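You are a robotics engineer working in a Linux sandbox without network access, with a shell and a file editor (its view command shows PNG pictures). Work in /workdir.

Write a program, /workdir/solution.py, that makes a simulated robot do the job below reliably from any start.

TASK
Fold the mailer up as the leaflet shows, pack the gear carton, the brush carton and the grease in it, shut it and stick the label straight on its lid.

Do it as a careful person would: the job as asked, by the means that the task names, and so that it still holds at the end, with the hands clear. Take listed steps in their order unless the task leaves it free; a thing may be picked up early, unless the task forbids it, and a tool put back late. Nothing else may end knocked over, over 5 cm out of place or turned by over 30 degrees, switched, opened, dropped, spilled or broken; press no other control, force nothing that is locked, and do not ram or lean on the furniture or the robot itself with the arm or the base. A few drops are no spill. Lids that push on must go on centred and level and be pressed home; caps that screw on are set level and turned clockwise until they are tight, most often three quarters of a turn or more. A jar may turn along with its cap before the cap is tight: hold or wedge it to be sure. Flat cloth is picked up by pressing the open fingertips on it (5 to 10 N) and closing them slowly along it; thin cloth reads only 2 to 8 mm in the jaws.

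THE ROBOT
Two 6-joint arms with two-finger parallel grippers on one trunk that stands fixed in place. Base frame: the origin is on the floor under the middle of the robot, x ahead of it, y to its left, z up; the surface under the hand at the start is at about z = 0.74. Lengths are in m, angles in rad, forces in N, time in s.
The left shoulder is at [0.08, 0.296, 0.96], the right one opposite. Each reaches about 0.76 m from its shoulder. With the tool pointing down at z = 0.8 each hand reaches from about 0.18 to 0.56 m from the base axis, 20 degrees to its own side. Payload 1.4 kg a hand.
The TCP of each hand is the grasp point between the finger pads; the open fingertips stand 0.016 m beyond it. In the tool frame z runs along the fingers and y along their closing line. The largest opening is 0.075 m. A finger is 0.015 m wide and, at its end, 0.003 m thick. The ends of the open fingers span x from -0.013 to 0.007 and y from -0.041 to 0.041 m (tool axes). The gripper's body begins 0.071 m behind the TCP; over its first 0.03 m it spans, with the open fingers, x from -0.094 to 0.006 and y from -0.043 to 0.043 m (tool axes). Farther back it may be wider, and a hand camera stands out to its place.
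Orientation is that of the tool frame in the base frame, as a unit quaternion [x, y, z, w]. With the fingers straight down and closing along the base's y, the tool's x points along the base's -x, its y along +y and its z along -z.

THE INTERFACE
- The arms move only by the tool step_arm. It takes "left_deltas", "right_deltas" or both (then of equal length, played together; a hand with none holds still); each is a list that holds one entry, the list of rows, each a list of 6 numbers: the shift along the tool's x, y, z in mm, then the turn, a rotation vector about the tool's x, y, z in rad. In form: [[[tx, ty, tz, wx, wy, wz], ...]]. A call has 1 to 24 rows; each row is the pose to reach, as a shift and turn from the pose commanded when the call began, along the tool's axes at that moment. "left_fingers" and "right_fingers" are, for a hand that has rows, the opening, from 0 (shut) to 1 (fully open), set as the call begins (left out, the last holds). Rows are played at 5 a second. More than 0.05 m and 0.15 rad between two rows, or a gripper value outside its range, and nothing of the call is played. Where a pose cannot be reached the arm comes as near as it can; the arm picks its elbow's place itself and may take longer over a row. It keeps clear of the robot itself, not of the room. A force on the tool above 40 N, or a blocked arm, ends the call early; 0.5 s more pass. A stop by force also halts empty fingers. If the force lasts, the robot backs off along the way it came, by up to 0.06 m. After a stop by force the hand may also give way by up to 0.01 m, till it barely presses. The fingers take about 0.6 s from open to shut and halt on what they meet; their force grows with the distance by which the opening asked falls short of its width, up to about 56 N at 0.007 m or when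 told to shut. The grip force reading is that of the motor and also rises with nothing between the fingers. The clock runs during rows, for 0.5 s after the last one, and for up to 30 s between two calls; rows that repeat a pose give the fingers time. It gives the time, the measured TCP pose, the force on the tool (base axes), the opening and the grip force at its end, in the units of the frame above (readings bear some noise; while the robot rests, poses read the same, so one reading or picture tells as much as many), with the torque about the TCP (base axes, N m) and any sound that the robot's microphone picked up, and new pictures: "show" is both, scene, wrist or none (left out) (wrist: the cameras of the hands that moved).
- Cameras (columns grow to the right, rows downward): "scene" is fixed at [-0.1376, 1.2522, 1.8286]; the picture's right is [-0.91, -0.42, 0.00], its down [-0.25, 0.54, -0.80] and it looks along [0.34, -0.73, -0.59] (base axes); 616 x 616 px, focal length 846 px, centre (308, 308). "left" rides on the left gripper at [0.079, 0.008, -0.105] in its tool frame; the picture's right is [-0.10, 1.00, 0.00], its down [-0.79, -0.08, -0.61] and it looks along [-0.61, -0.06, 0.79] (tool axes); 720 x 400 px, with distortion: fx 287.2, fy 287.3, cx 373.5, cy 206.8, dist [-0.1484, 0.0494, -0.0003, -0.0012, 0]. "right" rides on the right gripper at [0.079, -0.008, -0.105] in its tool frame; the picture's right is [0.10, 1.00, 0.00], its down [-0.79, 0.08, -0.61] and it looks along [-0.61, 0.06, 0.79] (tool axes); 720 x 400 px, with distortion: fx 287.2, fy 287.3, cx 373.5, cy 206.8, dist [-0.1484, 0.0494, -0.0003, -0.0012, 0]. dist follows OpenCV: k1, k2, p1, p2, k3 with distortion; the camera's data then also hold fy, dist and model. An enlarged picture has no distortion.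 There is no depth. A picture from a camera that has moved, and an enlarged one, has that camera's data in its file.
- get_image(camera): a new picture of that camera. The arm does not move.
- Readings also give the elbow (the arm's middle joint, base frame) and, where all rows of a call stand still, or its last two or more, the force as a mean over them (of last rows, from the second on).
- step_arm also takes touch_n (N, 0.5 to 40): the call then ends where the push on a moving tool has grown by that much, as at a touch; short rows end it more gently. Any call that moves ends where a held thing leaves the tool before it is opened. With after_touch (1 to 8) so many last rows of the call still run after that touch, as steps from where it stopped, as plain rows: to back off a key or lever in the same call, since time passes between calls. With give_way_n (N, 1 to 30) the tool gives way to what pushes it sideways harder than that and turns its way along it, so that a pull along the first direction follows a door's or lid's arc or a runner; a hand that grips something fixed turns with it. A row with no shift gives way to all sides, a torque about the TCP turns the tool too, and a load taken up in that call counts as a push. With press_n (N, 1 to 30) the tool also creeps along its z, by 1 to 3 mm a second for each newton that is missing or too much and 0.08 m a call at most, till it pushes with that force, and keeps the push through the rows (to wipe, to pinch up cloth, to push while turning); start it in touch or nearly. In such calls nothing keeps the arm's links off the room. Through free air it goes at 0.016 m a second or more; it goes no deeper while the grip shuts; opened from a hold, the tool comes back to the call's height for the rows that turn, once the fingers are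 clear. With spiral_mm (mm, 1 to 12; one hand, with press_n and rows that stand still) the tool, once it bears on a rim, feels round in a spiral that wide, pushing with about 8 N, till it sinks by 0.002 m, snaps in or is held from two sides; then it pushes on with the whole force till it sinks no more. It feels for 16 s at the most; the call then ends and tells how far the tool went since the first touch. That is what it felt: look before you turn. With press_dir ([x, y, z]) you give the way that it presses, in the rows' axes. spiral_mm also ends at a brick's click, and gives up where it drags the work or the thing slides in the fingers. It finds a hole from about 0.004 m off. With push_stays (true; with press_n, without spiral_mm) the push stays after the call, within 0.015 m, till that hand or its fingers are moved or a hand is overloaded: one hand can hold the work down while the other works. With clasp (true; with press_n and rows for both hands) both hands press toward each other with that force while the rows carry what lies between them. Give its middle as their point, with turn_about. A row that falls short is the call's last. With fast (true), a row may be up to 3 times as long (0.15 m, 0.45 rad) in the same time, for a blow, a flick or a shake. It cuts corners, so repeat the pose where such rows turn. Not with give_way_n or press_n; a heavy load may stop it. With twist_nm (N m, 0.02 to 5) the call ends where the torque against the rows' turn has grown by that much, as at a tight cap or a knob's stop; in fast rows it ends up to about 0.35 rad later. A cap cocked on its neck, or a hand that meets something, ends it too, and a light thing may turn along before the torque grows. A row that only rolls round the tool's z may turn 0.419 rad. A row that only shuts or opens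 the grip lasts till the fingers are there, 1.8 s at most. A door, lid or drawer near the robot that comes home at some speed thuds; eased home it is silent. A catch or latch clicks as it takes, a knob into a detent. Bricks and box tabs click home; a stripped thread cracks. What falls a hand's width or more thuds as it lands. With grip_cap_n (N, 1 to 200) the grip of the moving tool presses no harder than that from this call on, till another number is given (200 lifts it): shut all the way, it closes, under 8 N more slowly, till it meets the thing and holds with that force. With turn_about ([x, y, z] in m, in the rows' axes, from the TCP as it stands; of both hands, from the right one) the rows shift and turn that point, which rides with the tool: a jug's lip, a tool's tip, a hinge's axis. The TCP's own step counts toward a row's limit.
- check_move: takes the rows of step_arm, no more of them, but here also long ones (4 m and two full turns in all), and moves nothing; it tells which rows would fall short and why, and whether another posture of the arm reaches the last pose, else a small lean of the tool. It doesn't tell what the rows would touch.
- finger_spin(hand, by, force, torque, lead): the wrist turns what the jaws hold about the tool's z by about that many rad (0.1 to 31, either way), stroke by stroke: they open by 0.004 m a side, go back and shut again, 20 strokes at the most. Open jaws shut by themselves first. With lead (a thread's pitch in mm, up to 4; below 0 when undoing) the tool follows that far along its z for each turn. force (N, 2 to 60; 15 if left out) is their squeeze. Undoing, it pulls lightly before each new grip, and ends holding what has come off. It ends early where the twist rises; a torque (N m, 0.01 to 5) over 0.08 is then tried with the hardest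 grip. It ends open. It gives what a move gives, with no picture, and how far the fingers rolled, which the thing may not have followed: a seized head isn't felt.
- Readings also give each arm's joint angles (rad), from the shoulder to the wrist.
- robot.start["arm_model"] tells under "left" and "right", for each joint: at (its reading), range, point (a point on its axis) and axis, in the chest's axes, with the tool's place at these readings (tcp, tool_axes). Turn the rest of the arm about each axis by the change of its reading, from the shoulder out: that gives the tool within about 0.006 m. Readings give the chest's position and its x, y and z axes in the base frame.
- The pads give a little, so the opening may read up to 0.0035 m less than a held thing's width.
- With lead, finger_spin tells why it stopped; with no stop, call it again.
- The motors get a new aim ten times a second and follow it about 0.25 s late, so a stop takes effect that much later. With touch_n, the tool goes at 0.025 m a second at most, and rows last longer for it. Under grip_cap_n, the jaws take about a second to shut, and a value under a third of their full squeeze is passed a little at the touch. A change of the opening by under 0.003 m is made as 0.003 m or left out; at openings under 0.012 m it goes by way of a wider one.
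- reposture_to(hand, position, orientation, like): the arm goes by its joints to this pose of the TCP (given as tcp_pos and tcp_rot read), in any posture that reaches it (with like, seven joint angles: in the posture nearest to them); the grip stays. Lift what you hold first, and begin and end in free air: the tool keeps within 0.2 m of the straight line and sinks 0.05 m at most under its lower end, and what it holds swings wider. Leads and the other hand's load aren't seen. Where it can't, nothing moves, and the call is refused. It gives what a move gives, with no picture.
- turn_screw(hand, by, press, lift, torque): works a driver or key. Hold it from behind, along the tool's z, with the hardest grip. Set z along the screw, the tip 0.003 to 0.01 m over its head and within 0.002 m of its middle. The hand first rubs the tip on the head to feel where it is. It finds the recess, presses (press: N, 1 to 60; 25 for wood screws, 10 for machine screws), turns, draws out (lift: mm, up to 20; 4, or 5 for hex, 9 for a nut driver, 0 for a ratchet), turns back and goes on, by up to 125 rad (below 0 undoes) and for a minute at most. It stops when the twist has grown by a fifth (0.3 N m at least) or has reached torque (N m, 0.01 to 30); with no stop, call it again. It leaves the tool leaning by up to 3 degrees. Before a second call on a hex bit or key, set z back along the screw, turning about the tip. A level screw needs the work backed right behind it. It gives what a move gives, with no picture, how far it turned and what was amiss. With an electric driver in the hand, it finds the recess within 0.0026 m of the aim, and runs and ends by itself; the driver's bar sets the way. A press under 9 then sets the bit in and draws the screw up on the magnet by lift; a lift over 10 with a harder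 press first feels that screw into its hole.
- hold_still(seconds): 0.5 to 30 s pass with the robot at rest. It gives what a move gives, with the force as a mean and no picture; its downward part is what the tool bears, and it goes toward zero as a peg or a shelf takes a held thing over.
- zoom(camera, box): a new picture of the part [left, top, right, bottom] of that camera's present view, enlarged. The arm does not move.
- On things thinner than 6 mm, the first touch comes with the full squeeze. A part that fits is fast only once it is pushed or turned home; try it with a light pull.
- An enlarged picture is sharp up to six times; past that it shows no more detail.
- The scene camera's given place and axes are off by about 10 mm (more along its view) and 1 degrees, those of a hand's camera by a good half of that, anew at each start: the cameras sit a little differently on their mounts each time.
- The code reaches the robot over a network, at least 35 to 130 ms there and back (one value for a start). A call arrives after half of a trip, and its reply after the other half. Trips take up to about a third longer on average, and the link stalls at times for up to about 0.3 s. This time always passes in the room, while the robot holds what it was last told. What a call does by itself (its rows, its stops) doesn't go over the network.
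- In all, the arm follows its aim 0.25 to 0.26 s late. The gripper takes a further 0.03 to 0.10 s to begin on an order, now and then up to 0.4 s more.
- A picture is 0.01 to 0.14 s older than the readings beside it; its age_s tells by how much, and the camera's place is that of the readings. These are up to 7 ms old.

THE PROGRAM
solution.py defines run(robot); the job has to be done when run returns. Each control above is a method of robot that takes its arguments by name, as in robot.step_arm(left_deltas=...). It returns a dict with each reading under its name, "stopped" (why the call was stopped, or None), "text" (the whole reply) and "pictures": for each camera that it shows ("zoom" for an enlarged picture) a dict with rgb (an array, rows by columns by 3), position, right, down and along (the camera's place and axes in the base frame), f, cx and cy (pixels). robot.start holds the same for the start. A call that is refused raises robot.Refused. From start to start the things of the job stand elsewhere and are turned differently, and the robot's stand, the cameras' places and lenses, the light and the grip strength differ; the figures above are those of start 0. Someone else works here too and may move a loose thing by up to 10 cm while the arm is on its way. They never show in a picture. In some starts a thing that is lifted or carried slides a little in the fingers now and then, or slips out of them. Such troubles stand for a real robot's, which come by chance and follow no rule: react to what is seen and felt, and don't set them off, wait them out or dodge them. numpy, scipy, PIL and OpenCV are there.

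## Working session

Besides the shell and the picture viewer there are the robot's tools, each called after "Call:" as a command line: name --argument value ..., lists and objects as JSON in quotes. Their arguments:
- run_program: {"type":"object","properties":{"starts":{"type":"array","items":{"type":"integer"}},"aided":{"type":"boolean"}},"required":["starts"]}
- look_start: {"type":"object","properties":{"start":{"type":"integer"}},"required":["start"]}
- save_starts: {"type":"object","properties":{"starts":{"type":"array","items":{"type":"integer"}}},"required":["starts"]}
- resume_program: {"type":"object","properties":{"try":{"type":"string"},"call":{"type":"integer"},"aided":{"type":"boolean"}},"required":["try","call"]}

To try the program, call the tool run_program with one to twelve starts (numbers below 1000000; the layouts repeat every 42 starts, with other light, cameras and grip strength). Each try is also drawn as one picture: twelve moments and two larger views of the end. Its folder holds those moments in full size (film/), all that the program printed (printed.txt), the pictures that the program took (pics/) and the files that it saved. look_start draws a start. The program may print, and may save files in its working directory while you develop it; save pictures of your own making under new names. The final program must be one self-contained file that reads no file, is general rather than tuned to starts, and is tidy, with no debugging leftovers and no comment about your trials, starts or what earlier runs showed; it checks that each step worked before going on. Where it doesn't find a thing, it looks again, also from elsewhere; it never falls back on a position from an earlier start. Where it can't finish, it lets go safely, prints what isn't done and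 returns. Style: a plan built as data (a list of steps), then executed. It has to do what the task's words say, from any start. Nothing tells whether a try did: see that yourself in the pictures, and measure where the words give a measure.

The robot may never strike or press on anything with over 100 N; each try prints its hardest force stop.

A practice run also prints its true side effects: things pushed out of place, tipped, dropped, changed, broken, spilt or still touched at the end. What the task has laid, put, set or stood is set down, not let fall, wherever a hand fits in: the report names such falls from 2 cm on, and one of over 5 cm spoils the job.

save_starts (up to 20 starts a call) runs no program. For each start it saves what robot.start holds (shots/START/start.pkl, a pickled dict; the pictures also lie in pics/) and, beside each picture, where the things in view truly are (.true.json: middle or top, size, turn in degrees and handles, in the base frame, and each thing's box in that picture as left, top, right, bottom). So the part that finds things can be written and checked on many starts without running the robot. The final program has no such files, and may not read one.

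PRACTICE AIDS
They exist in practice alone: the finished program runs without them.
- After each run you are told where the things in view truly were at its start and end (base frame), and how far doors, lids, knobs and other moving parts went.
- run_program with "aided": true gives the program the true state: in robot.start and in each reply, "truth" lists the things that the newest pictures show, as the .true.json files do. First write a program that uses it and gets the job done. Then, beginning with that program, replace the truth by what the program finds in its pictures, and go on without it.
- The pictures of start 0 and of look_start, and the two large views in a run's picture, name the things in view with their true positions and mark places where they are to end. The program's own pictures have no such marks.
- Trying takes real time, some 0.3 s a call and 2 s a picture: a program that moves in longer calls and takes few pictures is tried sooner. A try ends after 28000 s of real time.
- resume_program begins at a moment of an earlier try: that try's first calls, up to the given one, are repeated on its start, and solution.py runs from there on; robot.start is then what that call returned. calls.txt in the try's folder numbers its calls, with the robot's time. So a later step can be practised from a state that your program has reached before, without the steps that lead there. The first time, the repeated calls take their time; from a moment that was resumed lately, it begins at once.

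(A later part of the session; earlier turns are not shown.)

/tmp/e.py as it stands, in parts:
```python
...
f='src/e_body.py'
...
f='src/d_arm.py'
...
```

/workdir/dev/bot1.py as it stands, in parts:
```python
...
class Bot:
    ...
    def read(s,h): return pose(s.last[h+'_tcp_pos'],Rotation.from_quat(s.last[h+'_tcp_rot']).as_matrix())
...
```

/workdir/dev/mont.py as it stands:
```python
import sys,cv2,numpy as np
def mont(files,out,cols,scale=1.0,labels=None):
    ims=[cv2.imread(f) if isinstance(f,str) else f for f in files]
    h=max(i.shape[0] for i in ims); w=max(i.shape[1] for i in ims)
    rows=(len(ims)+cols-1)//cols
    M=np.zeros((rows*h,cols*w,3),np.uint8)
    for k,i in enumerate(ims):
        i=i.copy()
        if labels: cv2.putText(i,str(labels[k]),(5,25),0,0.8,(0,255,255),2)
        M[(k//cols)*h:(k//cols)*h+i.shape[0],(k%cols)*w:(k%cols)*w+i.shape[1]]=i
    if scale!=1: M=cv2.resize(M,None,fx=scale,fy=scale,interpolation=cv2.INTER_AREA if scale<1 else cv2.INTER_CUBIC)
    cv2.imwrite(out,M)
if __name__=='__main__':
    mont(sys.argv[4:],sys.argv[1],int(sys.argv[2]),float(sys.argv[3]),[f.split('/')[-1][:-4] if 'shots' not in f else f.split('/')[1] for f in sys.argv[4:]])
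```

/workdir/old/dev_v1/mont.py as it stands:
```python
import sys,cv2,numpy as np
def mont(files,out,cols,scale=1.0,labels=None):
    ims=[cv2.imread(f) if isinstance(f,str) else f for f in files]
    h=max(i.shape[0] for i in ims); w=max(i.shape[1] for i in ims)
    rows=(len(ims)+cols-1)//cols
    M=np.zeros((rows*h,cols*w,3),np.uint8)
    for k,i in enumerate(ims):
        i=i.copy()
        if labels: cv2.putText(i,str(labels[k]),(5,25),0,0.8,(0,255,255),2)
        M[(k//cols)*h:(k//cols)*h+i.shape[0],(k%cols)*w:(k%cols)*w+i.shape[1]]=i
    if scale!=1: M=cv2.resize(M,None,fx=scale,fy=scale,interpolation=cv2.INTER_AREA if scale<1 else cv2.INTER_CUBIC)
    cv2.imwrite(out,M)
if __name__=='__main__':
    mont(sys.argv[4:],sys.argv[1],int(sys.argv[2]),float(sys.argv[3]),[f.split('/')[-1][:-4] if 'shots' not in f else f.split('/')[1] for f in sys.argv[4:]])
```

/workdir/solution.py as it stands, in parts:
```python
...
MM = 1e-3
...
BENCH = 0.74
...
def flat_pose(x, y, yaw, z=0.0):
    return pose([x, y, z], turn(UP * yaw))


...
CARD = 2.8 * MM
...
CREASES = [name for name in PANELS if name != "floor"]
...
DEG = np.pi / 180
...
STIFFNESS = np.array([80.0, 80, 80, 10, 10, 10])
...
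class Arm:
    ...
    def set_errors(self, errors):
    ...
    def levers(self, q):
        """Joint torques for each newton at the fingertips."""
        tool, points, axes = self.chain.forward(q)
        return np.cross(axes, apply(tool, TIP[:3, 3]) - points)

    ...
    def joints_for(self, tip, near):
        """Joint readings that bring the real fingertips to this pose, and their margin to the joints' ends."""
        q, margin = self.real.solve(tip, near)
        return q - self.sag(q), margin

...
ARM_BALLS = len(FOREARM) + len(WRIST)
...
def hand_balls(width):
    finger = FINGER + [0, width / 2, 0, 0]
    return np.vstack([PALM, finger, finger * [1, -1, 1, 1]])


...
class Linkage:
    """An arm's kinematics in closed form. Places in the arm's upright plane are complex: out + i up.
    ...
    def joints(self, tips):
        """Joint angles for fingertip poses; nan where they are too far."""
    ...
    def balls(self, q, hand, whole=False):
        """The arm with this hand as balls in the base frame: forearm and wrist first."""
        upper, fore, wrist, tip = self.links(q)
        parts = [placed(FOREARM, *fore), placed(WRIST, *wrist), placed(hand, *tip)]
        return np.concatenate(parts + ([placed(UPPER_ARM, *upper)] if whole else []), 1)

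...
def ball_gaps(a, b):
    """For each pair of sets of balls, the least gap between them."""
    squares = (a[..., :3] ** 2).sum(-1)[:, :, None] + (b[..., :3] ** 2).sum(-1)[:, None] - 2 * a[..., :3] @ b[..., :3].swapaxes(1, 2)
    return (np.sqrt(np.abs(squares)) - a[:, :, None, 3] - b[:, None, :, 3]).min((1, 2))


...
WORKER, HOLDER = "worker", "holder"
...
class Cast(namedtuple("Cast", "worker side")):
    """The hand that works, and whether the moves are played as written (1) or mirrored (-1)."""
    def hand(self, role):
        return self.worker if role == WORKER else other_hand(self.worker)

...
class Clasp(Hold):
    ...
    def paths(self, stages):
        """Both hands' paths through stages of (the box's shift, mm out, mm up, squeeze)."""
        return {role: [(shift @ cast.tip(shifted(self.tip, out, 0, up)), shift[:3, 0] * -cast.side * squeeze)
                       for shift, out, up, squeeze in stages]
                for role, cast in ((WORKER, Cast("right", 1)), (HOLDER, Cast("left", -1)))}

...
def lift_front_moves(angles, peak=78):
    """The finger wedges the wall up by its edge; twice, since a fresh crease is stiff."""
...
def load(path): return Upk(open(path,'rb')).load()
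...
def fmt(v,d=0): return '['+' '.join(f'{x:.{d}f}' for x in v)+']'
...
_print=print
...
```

```bash
cd /workdir; grep -H ">>.*reach" runs/077_*/log.txt | cut -c1-220; grep -H "fell short" runs/077_*/log.txt | cut -c1-200; ls runs/077_start15 runs/077_start32; head -c 1500 runs/077_start15/calls.txt; cat dev/lib.py
```

```text
runs/077_start14/log.txt:   >> 406 left hand out of reach, approached as far as the arm can: row 1 (row 1: the arm would meet the robot's body; short by 0.
runs/077_start14/log.txt:   >> 426 left hand out of reach, approached as far as the arm can: row 1 (row 1: the arm would meet the robot's body; short by 0.
runs/077_start15/log.txt:   >> 124 left hand out of reach, approached as far as the arm can: row 11 (row 11: the arm would meet the other arm; short by 0.0
runs/077_start15/log.txt:   >> 399 left hand out of reach, approached as far as the arm can: row 2 (row 2: the arm would meet the robot's body; short by 0.
runs/077_start15/log.txt:   >> 400 left hand out of reach, approached as far as the arm can: row 1 (row 1: the arm would meet the robot's body; short by 0.
runs/077_start32/log.txt:   >> 120 left hand out of reach, approached as far as the arm can: row 10 (row 10: the arm would meet the other arm; short by 0.0
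runs/077_start32/log.txt:   >> 173 left hand out of reach, approached as far as the arm can: row 9 (row 9: the arm would meet the other arm; short by 0.004
runs/077_start32/log.txt:   >> 436 left hand out of reach, approached as far as the arm can: row 2 (row 2: the arm would meet the robot's body; short by 0.
runs/077_start32/log.txt:   >> 460 left hand out of reach, approached as far as the arm can: row 2 (row 2: the arm would meet the robot's body; short by 0.
runs/077_start32/log.txt:   >> 505 left hand out of reach, approached as far as the arm can: row 1 (row 1: the arm would meet the robot's body; short by 0.
runs/077_start32/log.txt:   >> 531 left hand out of reach, approached as far as the arm can: row 1 (row 1: the arm would meet the robot's body; short by 0.
runs/077_start32/log.txt:   >> 557 left hand out of reach, approached as far as the arm can: row 1 (row 1: the arm would meet the robot's body; short by 0.
runs/077_start32/log.txt:   >> 603 left hand out of reach, approached as far as the arm can: row 1 (row 1: the arm would meet the robot's body; short by 0.
runs/077_start32/log.txt:   >> 624 left hand out of reach, approached as far as the arm can: row 1 (row 1: the arm would meet the robot's body; short by 0.
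runs/077_start32/log.txt:   >> 648 left hand out of reach, approached as far as the arm can: row 1 (row 1: the arm would meet the robot's body; short by 0.
runs/077_start34/log.txt:   >> 327 left hand out of reach, approached as far as the arm can: row 2 (row 2: the arm would meet the robot's body; short by 0.
runs/077_start38/log.txt:   >> 349 left hand out of reach, approached as far as the arm can: row 2 (row 2: the arm would meet the robot's body; short by 0.
runs/077_start15/log.txt:!!!! Setback at 'lift the front wall': the left hand fell short of its path
runs/077_start32/log.txt:!!!! Setback at 'lift the front wall': the left hand fell short of its path
runs/077_start32/log.txt:!!!! Setback at 'lift the front wall': the left hand fell short of its path
runs/077_start15:
calls.txt
ck_133.pkl
ck_182.pkl
ck_233.pkl
ck_257.pkl
ck_297.pkl
ck_339.pkl
ck_426.pkl
ck_69.pkl
film
film.png
log.txt
pics
printed.txt
records.pkl
solution.py

runs/077_start32:
calls.txt
ck_182.pkl
ck_219.pkl
ck_257.pkl
ck_281.pkl
ck_321.pkl
ck_361.pkl
ck_67.pkl
film
film.png
log.txt
pics
printed.txt
records.pkl
solution.py
1 4.2 s step_arm
2 7.0 s step_arm
3 8.1 s hold_still
4 8.2 s get_image
5 8.3 s zoom
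6 8.4 s get_image
7 13.6 s step_arm
8 18.2 s step_arm
9 18.2 s get_image
10 21.8 s step_arm
11 25.0 s step_arm
12 25.1 s get_image
13 29.7 s step_arm
14 29.8 s get_image
15 35.0 s step_arm
16 35.0 s get_image
17 39.0 s step_arm
18 42.4 s step_arm
19 42.4 s get_image
20 46.5 s step_arm
21 50.3 s step_arm
22 50.3 s get_image
23 52.9 s step_arm
24 53.0 s get_image
25 57.0 s step_arm
26 60.5 s step_arm
27 60.6 s get_image
28 65.3 s step_arm
29 65.4 s get_image
30 69.7 s step_arm
31 69.7 s get_image
32 72.2 s step_arm
33 72.2 s get_image
34 74.7 s step_arm
35 74.7 s get_image
36 80.1 s step_arm
37 80.2 s get_image
38 84.3 s step_arm
39 88.1 s step_arm
40 93.5 s step_arm
41 93.6 s get_image
42 97.4 s step_arm
43 100.8 s step_arm
44 100.8 s get_image
45 105.9 s step_arm
46 106.0 s get_image
47 110.2 s step_arm
48 110.2 s get_image
49 115.5 s step_arm
50 115.6 s get_image
51 119.9 s step_arm
52 120.0 s get_image
53 121.8 s step_arm
54 121.8 s get_image
55 125.3 s step_arm
56 128.3 s step_arm
57 128.4 s get_image
58 131.9 s step_arm
59 131.9 s get_image
60 135.5 s step_arm
61 135.5 s get_image
62 141.0 s step_arm
63 141.0 s get_image
64 143.9 s step_arm
65 143.9 s get_image
66 147.8 s step_arm
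67 151.4 s step_arm
68 152.4 s hold_still
69 152.5 s get_image
70 186.4 s step_arm
71 190.2 s step_arm
72 191.4 s step_arm
73 191.4 s get_image
74 192.4 s step_arm
75 194.2 s step_arm
76 197.6 s step_arm
77 198.9import os; os.environ['OMP_NUM_THREADS']='1'; os.environ['OPENBLAS_NUM_THREADS']='1'
import json,pickle,glob,sys
sys.path.insert(0,'/workdir/dev')
from mont import mont
for f in sorted(glob.glob('/workdir/src/*.py')): exec(compile(open(f).read(),f,'exec'))
exec(open('/workdir/dev/truth.py').read())
```

```bash
cd /workdir; sed -n '/## lift the front/,/## lift the back/p' runs/077_start15/log.txt | cut -c1-170 | grep -v "^       [a-z]" | tail -42 | head -30; for s in 14 15 32 34 38; do echo == $s; grep -B3 "robot's body" runs/077_start$s/log.txt | cut -c1-130 | head -8; done
```

```text
        roll and lock the right wall   R+1 WallPinch [347 249 8] 21 ['R+1 WallPinch 15']
        pack the three items           L-1 - [327 109 38] 22 ['L-1 WallPinch 8']
        turn in the lid's right wing   R+1 TuckPinch [367 89 8] 47 ['L-1 WallPinch 5']
        turn in the lid's left wing    L-1 TuckPinch [367 89 8] 24 
        lower the lid                  L-1 - [367 89 8] 22 
        tuck the flap in               L-1 Backstop [367 89 8] 26 
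        press the lid home             L-1 - [367 89 8] 46 
        stick the label on             R+1 - [367 89 8] 24 
  take R-1 Bridge 83
   measure [86, 87] [427 68 158] moved[-0.5 -0.1 -0.0] 0.1s sc 178 ag 0.99 err[-0.4 -0.0 0.1] 
     . 88 L [-92 2 14] m[-0 -2 -1] F[0 -0 -0] w48.2  box[0.4 0.1 -0.0]
     . 89 L [-93 2 9] m[1 -2 -0] F[0 -0 -0] w48.2  box[0.4 0.1 -0.0]
   felt [-0.3 -0.6 0.0] 92
     . 93 L [-91 1 3] m[-0 -1 2] F[0 0 -4] w34.1  box[1.1 0.1 -0.0]
     . 94 L [-91 0 3] m[-0 -0 1] F[-0 -0 0] w34.1  box[1.1 -0.4 -0.4]
  carry to [367 109 -142] 94
     . 95 L [-29 -8 3] m[-1 -1 0] F[-0 -0 -1] w34.1  box[17.1 72.0 59.6]
     . 96 L [-91 -0 3] m[-1 0 0] F[-1 0 -1] w34.1  box[1.8 -0.4 -0.4]
   measure [98, 99, 100] [367 110 -142] moved[1.2 -0.4 -0.3] 0.2s sc 232 ag 0.99 err[-0.5 0.0 0.2] 
  take L+1 Bridge 100
     . 102 L [-92 -2 3] m[-1 2 0] F[-0 0 -0] w50.1  box[0.3 0.4 -0.1]
     . 103 L [-94 -2 74] m[0 2 -0] F[-0 0 -0] w50.1  box[0.3 0.4 -0.1]
   measure [108, 109] [366 109 -142] moved[0.1 0.8 -0.2] 0.1s sc 147 ag 0.98 err[-0.3 0.3 -0.0] 
     . 110 R [94 2 13] m[-2 -2 1] F[-0 -0 0] w47.8  box[0.3 -0.3 0.0]
     . 111 R [94 2 7] m[-2 -2 1] F[-0 -0 0] w47.8  box[0.3 -0.3 0.0]
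   felt [-0.4 0.6 0.0] 114
     . 115 R [92 0 4] m[0 -0 2] F[0 0 -5] w34.1  box[-0.9 0.0 0.1]
     . 116 R [92 1 3] m[-0 -1 0] F[1 -1 -0] w34.1  box[-0.8 -0.1 0.1]
  do lift_front_moves  L+1 Bridge try 0 116
     . 119 L [63 -131 38] m[-1 -1 1] F[0 -0 1] w0.0  box[-0.7 -0.0 0.0]
== 14
     . 403 L [-88 5 66] m[0 -0 -1] F[0 0 -1] w3.4  box[-3.9 0.6 0.3]
     . 404 L [-87 5 66] m[-1 0 -0] F[-0 0 -6] w3.4  box[-3.9 0.6 0.3]
     . 405 L [-87 4 66] m[-0 1 0] F[-0 -0 -11] w3.4  box[-3.9 0.6 0.3]
   >> 406 left hand out of reach, approached as far as the arm can: row 1 (row 1: the arm would meet the robot's body; short by 0.
--
     . 423 L [-87 -0 65] m[-0 5 1] F[-0 3 -4] w3.4  box[-1.5 1.0 -0.0]
     . 424 L [-86 0 65] m[-1 4 1] F[-0 3 -10] w3.4  box[-1.5 1.0 -0.0]
     . 425 L [-86 -0 64] m[-1 5 2] F[-0 2 -14] w3.4  box[-1.5 1.0 -0.0]
== 15
     . 394 L [-88 4 73] m[1 1 1] F[0 0 -0] w3.4  box[-2.7 -1.4 1.6]
     . 397 L [-89 5 67] m[1 -1 -1] F[0 0 -1] w3.4  box[-2.7 -1.4 1.6]
     . 398 L [-88 5 66] m[0 -1 -1] F[-0 0 -7] w3.4  box[-2.7 -1.4 1.6]
   >> 399 left hand out of reach, approached as far as the arm can: row 2 (row 2: the arm would meet the robot's body; short by 0.
     . 399 L [-86 5 66] m[-1 -1 -0] F[-0 -0 -8] w3.4 li=62 lbe=90 box[-2.7 -1.4 1.6]
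   >> 400 left hand out of reach, approached as far as the arm can: row 1 (row 1: the arm would meet the robot's body; short by 0.
== 32
     . 433 L [-89 4 65] m[1 1 0] F[0 1 -0] w3.3  box[-0.8 0.6 0.2]
     . 434 L [-86 4 65] m[-2 1 1] F[-1 -1 -5] w3.3 lbe=89 box[-0.8 0.6 0.2]
     . 435 L [-84 4 64] m[-4 1 1] F[-1 -1 -9] w3.3 li=64 lo=54 lbe=92 box[-0.8 0.6 0.2]
   >> 436 left hand out of reach, approached as far as the arm can: row 2 (row 2: the arm would meet the robot's body; short by 0.
--
     . 457 L [-88 0 64] m[1 4 2] F[-0 2 -1] w3.3 lo=53 lbe=90 box[0.3 -0.1 0.0]
     . 458 L [-86 0 64] m[-1 4 2] F[-1 1 -6] w3.3 lbe=93 box[0.3 -0.1 0.0]
     . 459 L [-85 0 63] m[-2 5 2] F[-1 1 -11] w3.3 li=65 box[0.3 -0.1 0.0]
== 34
     . 324 L [-87 4 66] m[-1 1 0] F[0 0 -1] w3.2 li=61 lt=58 box[-1.1 -0.4 1.1]
     . 325 L [-86 3 65] m[-1 1 1] F[-0 0 -6] w3.2  box[-1.1 -0.4 1.1]
     . 326 L [-86 2 63] m[-1 3 3] F[-0 -0 -10] w3.4 li=62 box[-1.1 -0.4 1.1]
   >> 327 left hand out of reach, approached as far as the arm can: row 2 (row 2: the arm would meet the robot's body; short by 0.
== 38
     . 346 L [-88 5 66] m[1 0 -0] F[0 0 -0] w3.4  box[-1.0 -0.5 0.3]
     . 347 L [-87 2 64] m[-0 3 2] F[-0 0 -5] w3.4  box[-1.0 -0.5 0.3]
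     . 348 L [-88 2 63] m[0 3 3] F[-0 0 -10] w3.4  box[-1.0 -0.5 0.3]
   >> 349 left hand out of reach, approached as far as the arm can: row 2 (row 2: the arm would meet the robot's body; short by 0.
```

```bash
cd /workdir; sed -n '/do lift_front/,/Setback/p' runs/077_start15/log.txt | cut -c1-170 | head -16; grep -A14 "do lift_front" runs/077_start32/log.txt | cut -c1-170 | head -60; grep -h "other arm" runs/077_start{15,32}/printed.txt runs/077_start{15,32}/calls.txt
```

```text
  do lift_front_moves  L+1 Bridge try 0 116
     . 119 L [63 -131 38] m[-1 -1 1] F[0 -0 1] w0.0  box[-0.7 -0.0 0.0]
     . 120 R [92 1 3] m[-0 -1 0] F[1 -1 -1] w34.1  box[-0.7 -0.0 0.0]
     . 121 R [90 2 29] m[1 -1 5] F[-0 0 1] w34.1  box[-0.7 1.1 0.3] tilt 6
     . 122 L [62 -109 13] m[0 -1 1] F[0 -0 1] w0.0  box[-0.7 1.1 0.3] tilt 6
     . 123 R [90 -5 5] m[2 5 -1] F[1 -3 -11] w34.1 front=18 box[-0.5 -4.3 0.0] tilt 1
     . 123 L [61 -111 12] m[1 8 3] F[0 4 2] w0.0  box[-0.5 -4.3 0.0] tilt 1
   >> 124 left hand out of reach, approached as far as the arm can: row 11 (row 11: the arm would meet the other arm; short by 0.0
!!!! Setback at 'lift the front wall': the left hand fell short of its path
  do lift_front_moves  L+1 Bridge try 0 113
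     . 115 L [62 -130 38] m[0 -2 2] F[1 -1 1] w0.0  box[-1.2 0.3 -0.1]
     . 116 R [92 1 3] m[0 -0 0] F[-0 0 0] w34.0  box[-1.2 0.3 -0.1]
     . 117 R [90 1 30] m[0 -1 4] F[-1 0 2] w34.0  box[-2.1 0.9 0.3] tilt 5
     . 118 L [63 -110 12] m[-1 0 3] F[-0 -0 0] w0.0  box[-2.1 0.9 0.3] tilt 5
     . 119 R [90 -6 6] m[2 6 -2] F[1 -3 -12] w34.0 front=20 back=2 box[-1.3 -4.8 -0.5] tilt 2
     . 119 L [62 -109 11] m[0 6 3] F[0 4 2] w0.0  box[-1.3 -4.8 -0.5] tilt 2
   >> 120 left hand out of reach, approached as far as the arm can: row 10 (row 10: the arm would meet the other arm; short by 0.0
!!!! Setback at 'lift the front wall': the left hand fell short of its path
  let go 120
     . 125 R [92 -4 4] m[-0 4 -0] F[0 0 0] w50.2 front=22 back=-0 box[-2.0 -4.4 -0.6]
     . 126 R [90 -1 72] m[2 1 2] F[0 0 1] w50.2  box[-2.0 -4.4 -0.6]
   measure [129, 130] [348 -39 -153] moved[-2.0 -4.9 -0.5] 0.4s sc 161 ag 0.96 err[0.0 -0.4 -0.1] front=23(22)
  take L+1 Bridge 130
   measure [133, 134] [348 -39 -153] moved[-0.3 0.1 0.0] 0.1s sc 152 ag 1.00 err[-0.2 -0.4 0.1] 
--
  do lift_front_moves  L+1 Bridge try 0 141
     . 142 L [63 -134 38] m[-1 2 1] F[-0 0 -1] w0.0  box[-1.1 0.1 -0.1]
     . 143 R [92 0 4] m[-1 -0 -1] F[-0 0 0] w34.0  box[-1.1 0.1 -0.1]
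   !! 144 stopped in row 8 (right hand): the held thing left the tool; the commanded pose is now the
     . 146 R [89 -1 33] m[1 2 1] F[0 0 0] w0.0  box[-0.7 0.4 0.0]
!!!! Setback at 'lift the front wall': the right hand has no proper grip
  let go 146
     . 151 R [92 -4 5] m[-0 4 -2] F[0 0 -0] w50.2  box[-0.7 0.3 0.1]
     . 152 R [90 -1 75] m[2 1 -1] F[1 -0 -1] w50.2  box[-0.7 0.3 0.1]
   measure [154, 155] [349 -38 -153] moved[-0.5 -0.7 0.2] 0.4s sc 165 ag 0.97 err[0.2 -1.1 0.1] front=22(22)
  take L+1 Bridge 155
   measure [157, 158] [348 -39 -153] moved[-0.4 0.9 0.1] 0.1s sc 153 ag 0.99 err[-0.2 -0.2 0.2] 
     . 159 R [91 2 13] m[1 -2 0] F[-0 0 1] w47.9  box[0.2 0.2 -0.2]
     . 160 R [91 2 8] m[1 -2 0] F[-0 0 0] w47.9  box[0.2 0.2 -0.2]
   felt [-1.0 2.0 0.0] 165
--
  do lift_front_moves  L+1 Bridge try 0 167
     . 168 L [63 -131 40] m[-1 -1 -0] F[-0 -0 -0] w0.0  box[-1.9 -0.4 -0.0]
     . 169 R [90 -0 3] m[1 0 0] F[0 -0 -0] w34.0  box[-1.9 -0.4 -0.0]
     . 170 R [89 -1 31] m[1 1 3] F[-0 0 1] w34.0  box[-2.7 -0.9 0.1] tilt 6
     . 171 L [63 -110 13] m[-1 -0 1] F[-0 -0 -0] w0.0  box[-2.7 -0.9 0.1] tilt 6
     . 172 R [89 -13 6] m[3 13 -2] F[1 -2 -11] w34.0 front=44 back=2 box[-3.1 -12.5 -0.5] tilt 2
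     . 172 L [64 -97 17] m[-2 -6 -3] F[-0 2 1] w0.0  box[-3.1 -12.5 -0.5] tilt 2
   >> 173 left hand out of reach, approached as far as the arm can: row 9 (row 9: the arm would meet the other arm; short by 0.004
!!!! Setback at 'lift the front wall': the left hand fell short of its path
  let go 173
     . 178 R [91 -5 4] m[1 5 -1] F[0 1 0] w50.2 back=-0 front=29 box[-3.0 -12.4 -0.5]
     . 179 R [88 -1 73] m[3 1 1] F[1 0 -0] w50.2  box[-2.7 -11.8 -0.1]
   measure [181, 182] [359 -34 -153] moved[-2.4 -12.3 -0.1] 0.2s sc 184 ag 0.98 err[0.5 -0.4 -0.2] front=29(29)
## lift the back wall | call 182 t 386 pics 46 cpu 71 real 755
  take L-1 Bridge 182
```

```bash
cd /workdir; cat > /tmp/f1.py <<'E'
import os; os.environ['OMP_NUM_THREADS']='1'
exec(open('/workdir/solution.py').read())
import glob,re
def analyse(d):
    cks=sorted(glob.glob(d+'/ck_*.pkl'),key=lambda f:int(f.split('ck_')[1][:-4]))
    job=load(cks[0])[0]
    for a in job.rig.arms.values(): a.set_errors(a.errors)
    L=open(d+'/log.txt').read().split('\n')
    k=[i for i,l in enumerate(L) if 'do lift_front' in l]
    if not k: return
    k=k[0]; m=re.search(r'([LR])([+-]1)',L[k]); cast=Cast('left' if m.group(1)=='L' else 'right',int(m.group(2)))
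    p=[l for l in L[:k] if 'measure' in l][-1]; x,y,h=map(float,re.findall(r'\[([-\d ]+)\]',p)[0].split())
    box=flat_pose(x*MM,y*MM,h*DEG-np.pi/2,BENCH+CARD/2)
    moves=cast.moves(lift_front_moves({c:0 for c in CREASES}))
    hold=moves[4].paths[cast.hand(HOLDER)][-1]
    out=[]
    for pt in moves[5].paths[cast.worker]:
        res=[]
        for mode in('real','nominal'):
            B={}
            for n,(tip,push),w in((cast.worker,pt,0),(cast.hand(HOLDER),hold,0.034)):
                a=job.rig.arms[n]; T=box@tip
                q=a.linkage.joints(T[None])[0]
                if mode=='real': B[n]=a.linkage.balls(q[None],hand_balls(w))
                else:
                    qq=a.joints_for(T,q-a.errors[:6])[0]; qc=qq+(1/STIFFNESS+a.errors[6:12])*(a.levers(qq)@(box[:3,:3]@push))
                    B[n]=Linkage(a.chain).balls(qc[None],hand_balls(w))
            a,b=B[cast.worker],B[cast.hand(HOLDER)]; A=ARM_BALLS
            g=[ball_gaps(a[:,3:A],b[:,3:]),ball_gaps(b[:,3:A],a[:,3:]),ball_gaps(a[:,A:],b[:,A:])]
            res.append(np.ravel(g)*1e3)
        out.append(np.r_[res[0],res[1]])
    _print(d[-7:],cast,(x,y,h),'real',fmt(np.min(out,0)[:3]),'nominal',fmt(np.min(out,0)[3:]),'FAIL' if 'other arm' in '\n'.join(L) else '')
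    if 'other arm' in '\n'.join(L): _print(np.round(out))
for d in sorted(glob.glob('/workdir/runs/077_*')): analyse(d)
E
python3 /tmp/f1.py
```

```text
start13 Cast(worker='right', side=1) (355.0, 58.0, 46.0) real [66 66 31] nominal [75 43 -3] 
start14 Cast(worker='right', side=1) (348.0, 81.0, 47.0) real [67 67 31] nominal [65 33 -10] 
start15 Cast(worker='left', side=1) (366.0, 109.0, -142.0) real [59 14 31] nominal [61 -9 15] FAIL
[[89. 52. 68. 83. 22. 43.]
 [85. 45. 62. 80. 17. 40.]
 [79. 38. 55. 77. 12. 34.]
 [74. 31. 49. 73.  6. 29.]
 [69. 25. 42. 69.  1. 24.]
 [64. 19. 37. 65. -4. 20.]
 [59. 14. 31. 61. -9. 15.]]
start17 Cast(worker='right', side=1) (444.0, 47.0, 8.0) real [56 56 31] nominal [44 26 -9] Traceback (most recent call last):
  File "/tmp/f1.py", line 34, in <module>
    for d in sorted(glob.glob('/workdir/runs/077_*')): analyse(d)
                                                       ~~~~~~~^^^
  File "/tmp/f1.py", line 6, in analyse
    job=load(cks[0])[0]
             ~~~^^^
IndexError: list index out of range
```

```bash
cd /workdir; sed -i 's/^    job=load(cks\[0\])\[0\]/    if not cks: return\n    job=load(cks[0])[0]/' /tmp/f1.py; python3 /tmp/f1.py | tail -22
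```

```text
[[89. 52. 68. 83. 22. 43.]
 [85. 45. 62. 80. 17. 40.]
 [79. 38. 55. 77. 12. 34.]
 [74. 31. 49. 73.  6. 29.]
 [69. 25. 42. 69.  1. 24.]
 [64. 19. 37. 65. -4. 20.]
 [59. 14. 31. 61. -9. 15.]]
start17 Cast(worker='right', side=1) (444.0, 47.0, 8.0) real [56 56 31] nominal [44 26 -9] 
start21 Cast(worker='left', side=-1) (353.0, -87.0, -47.0) real [71 71 31] nominal [89 52 -6] 
start26 Cast(worker='right', side=1) (434.0, -18.0, 19.0) real [63 63 31] nominal [89 33 10] 
start29 Cast(worker='left', side=-1) (322.0, -150.0, -57.0) real [65 65 31] nominal [82 34 -13] 
start32 Cast(worker='left', side=1) (343.0, -40.0, -153.0) real [59 15 31] nominal [51 -14 10] FAIL
[[ 83.  53.  68.  76.  20.  40.]
 [ 81.  46.  62.  72.  14.  35.]
 [ 79.  39.  55.  68.   8.  29.]
 [ 74.  32.  49.  64.   2.  24.]
 [ 69.  26.  42.  60.  -4.  19.]
 [ 64.  20.  37.  56.  -9.  14.]
 [ 59.  15.  31.  51. -14.  10.]]
start34 Cast(worker='right', side=1) (390.0, 49.0, 43.0) real [71 71 31] nominal [79 42 -10] 
start38 Cast(worker='left', side=-1) (434.0, -45.0, -34.0) real [76 72 31] nominal [88 46 -1] 
_start7 Cast(worker='left', side=-1) (371.0, -96.0, -42.0) real [78 72 31] nominal [75 33 -18] 
```

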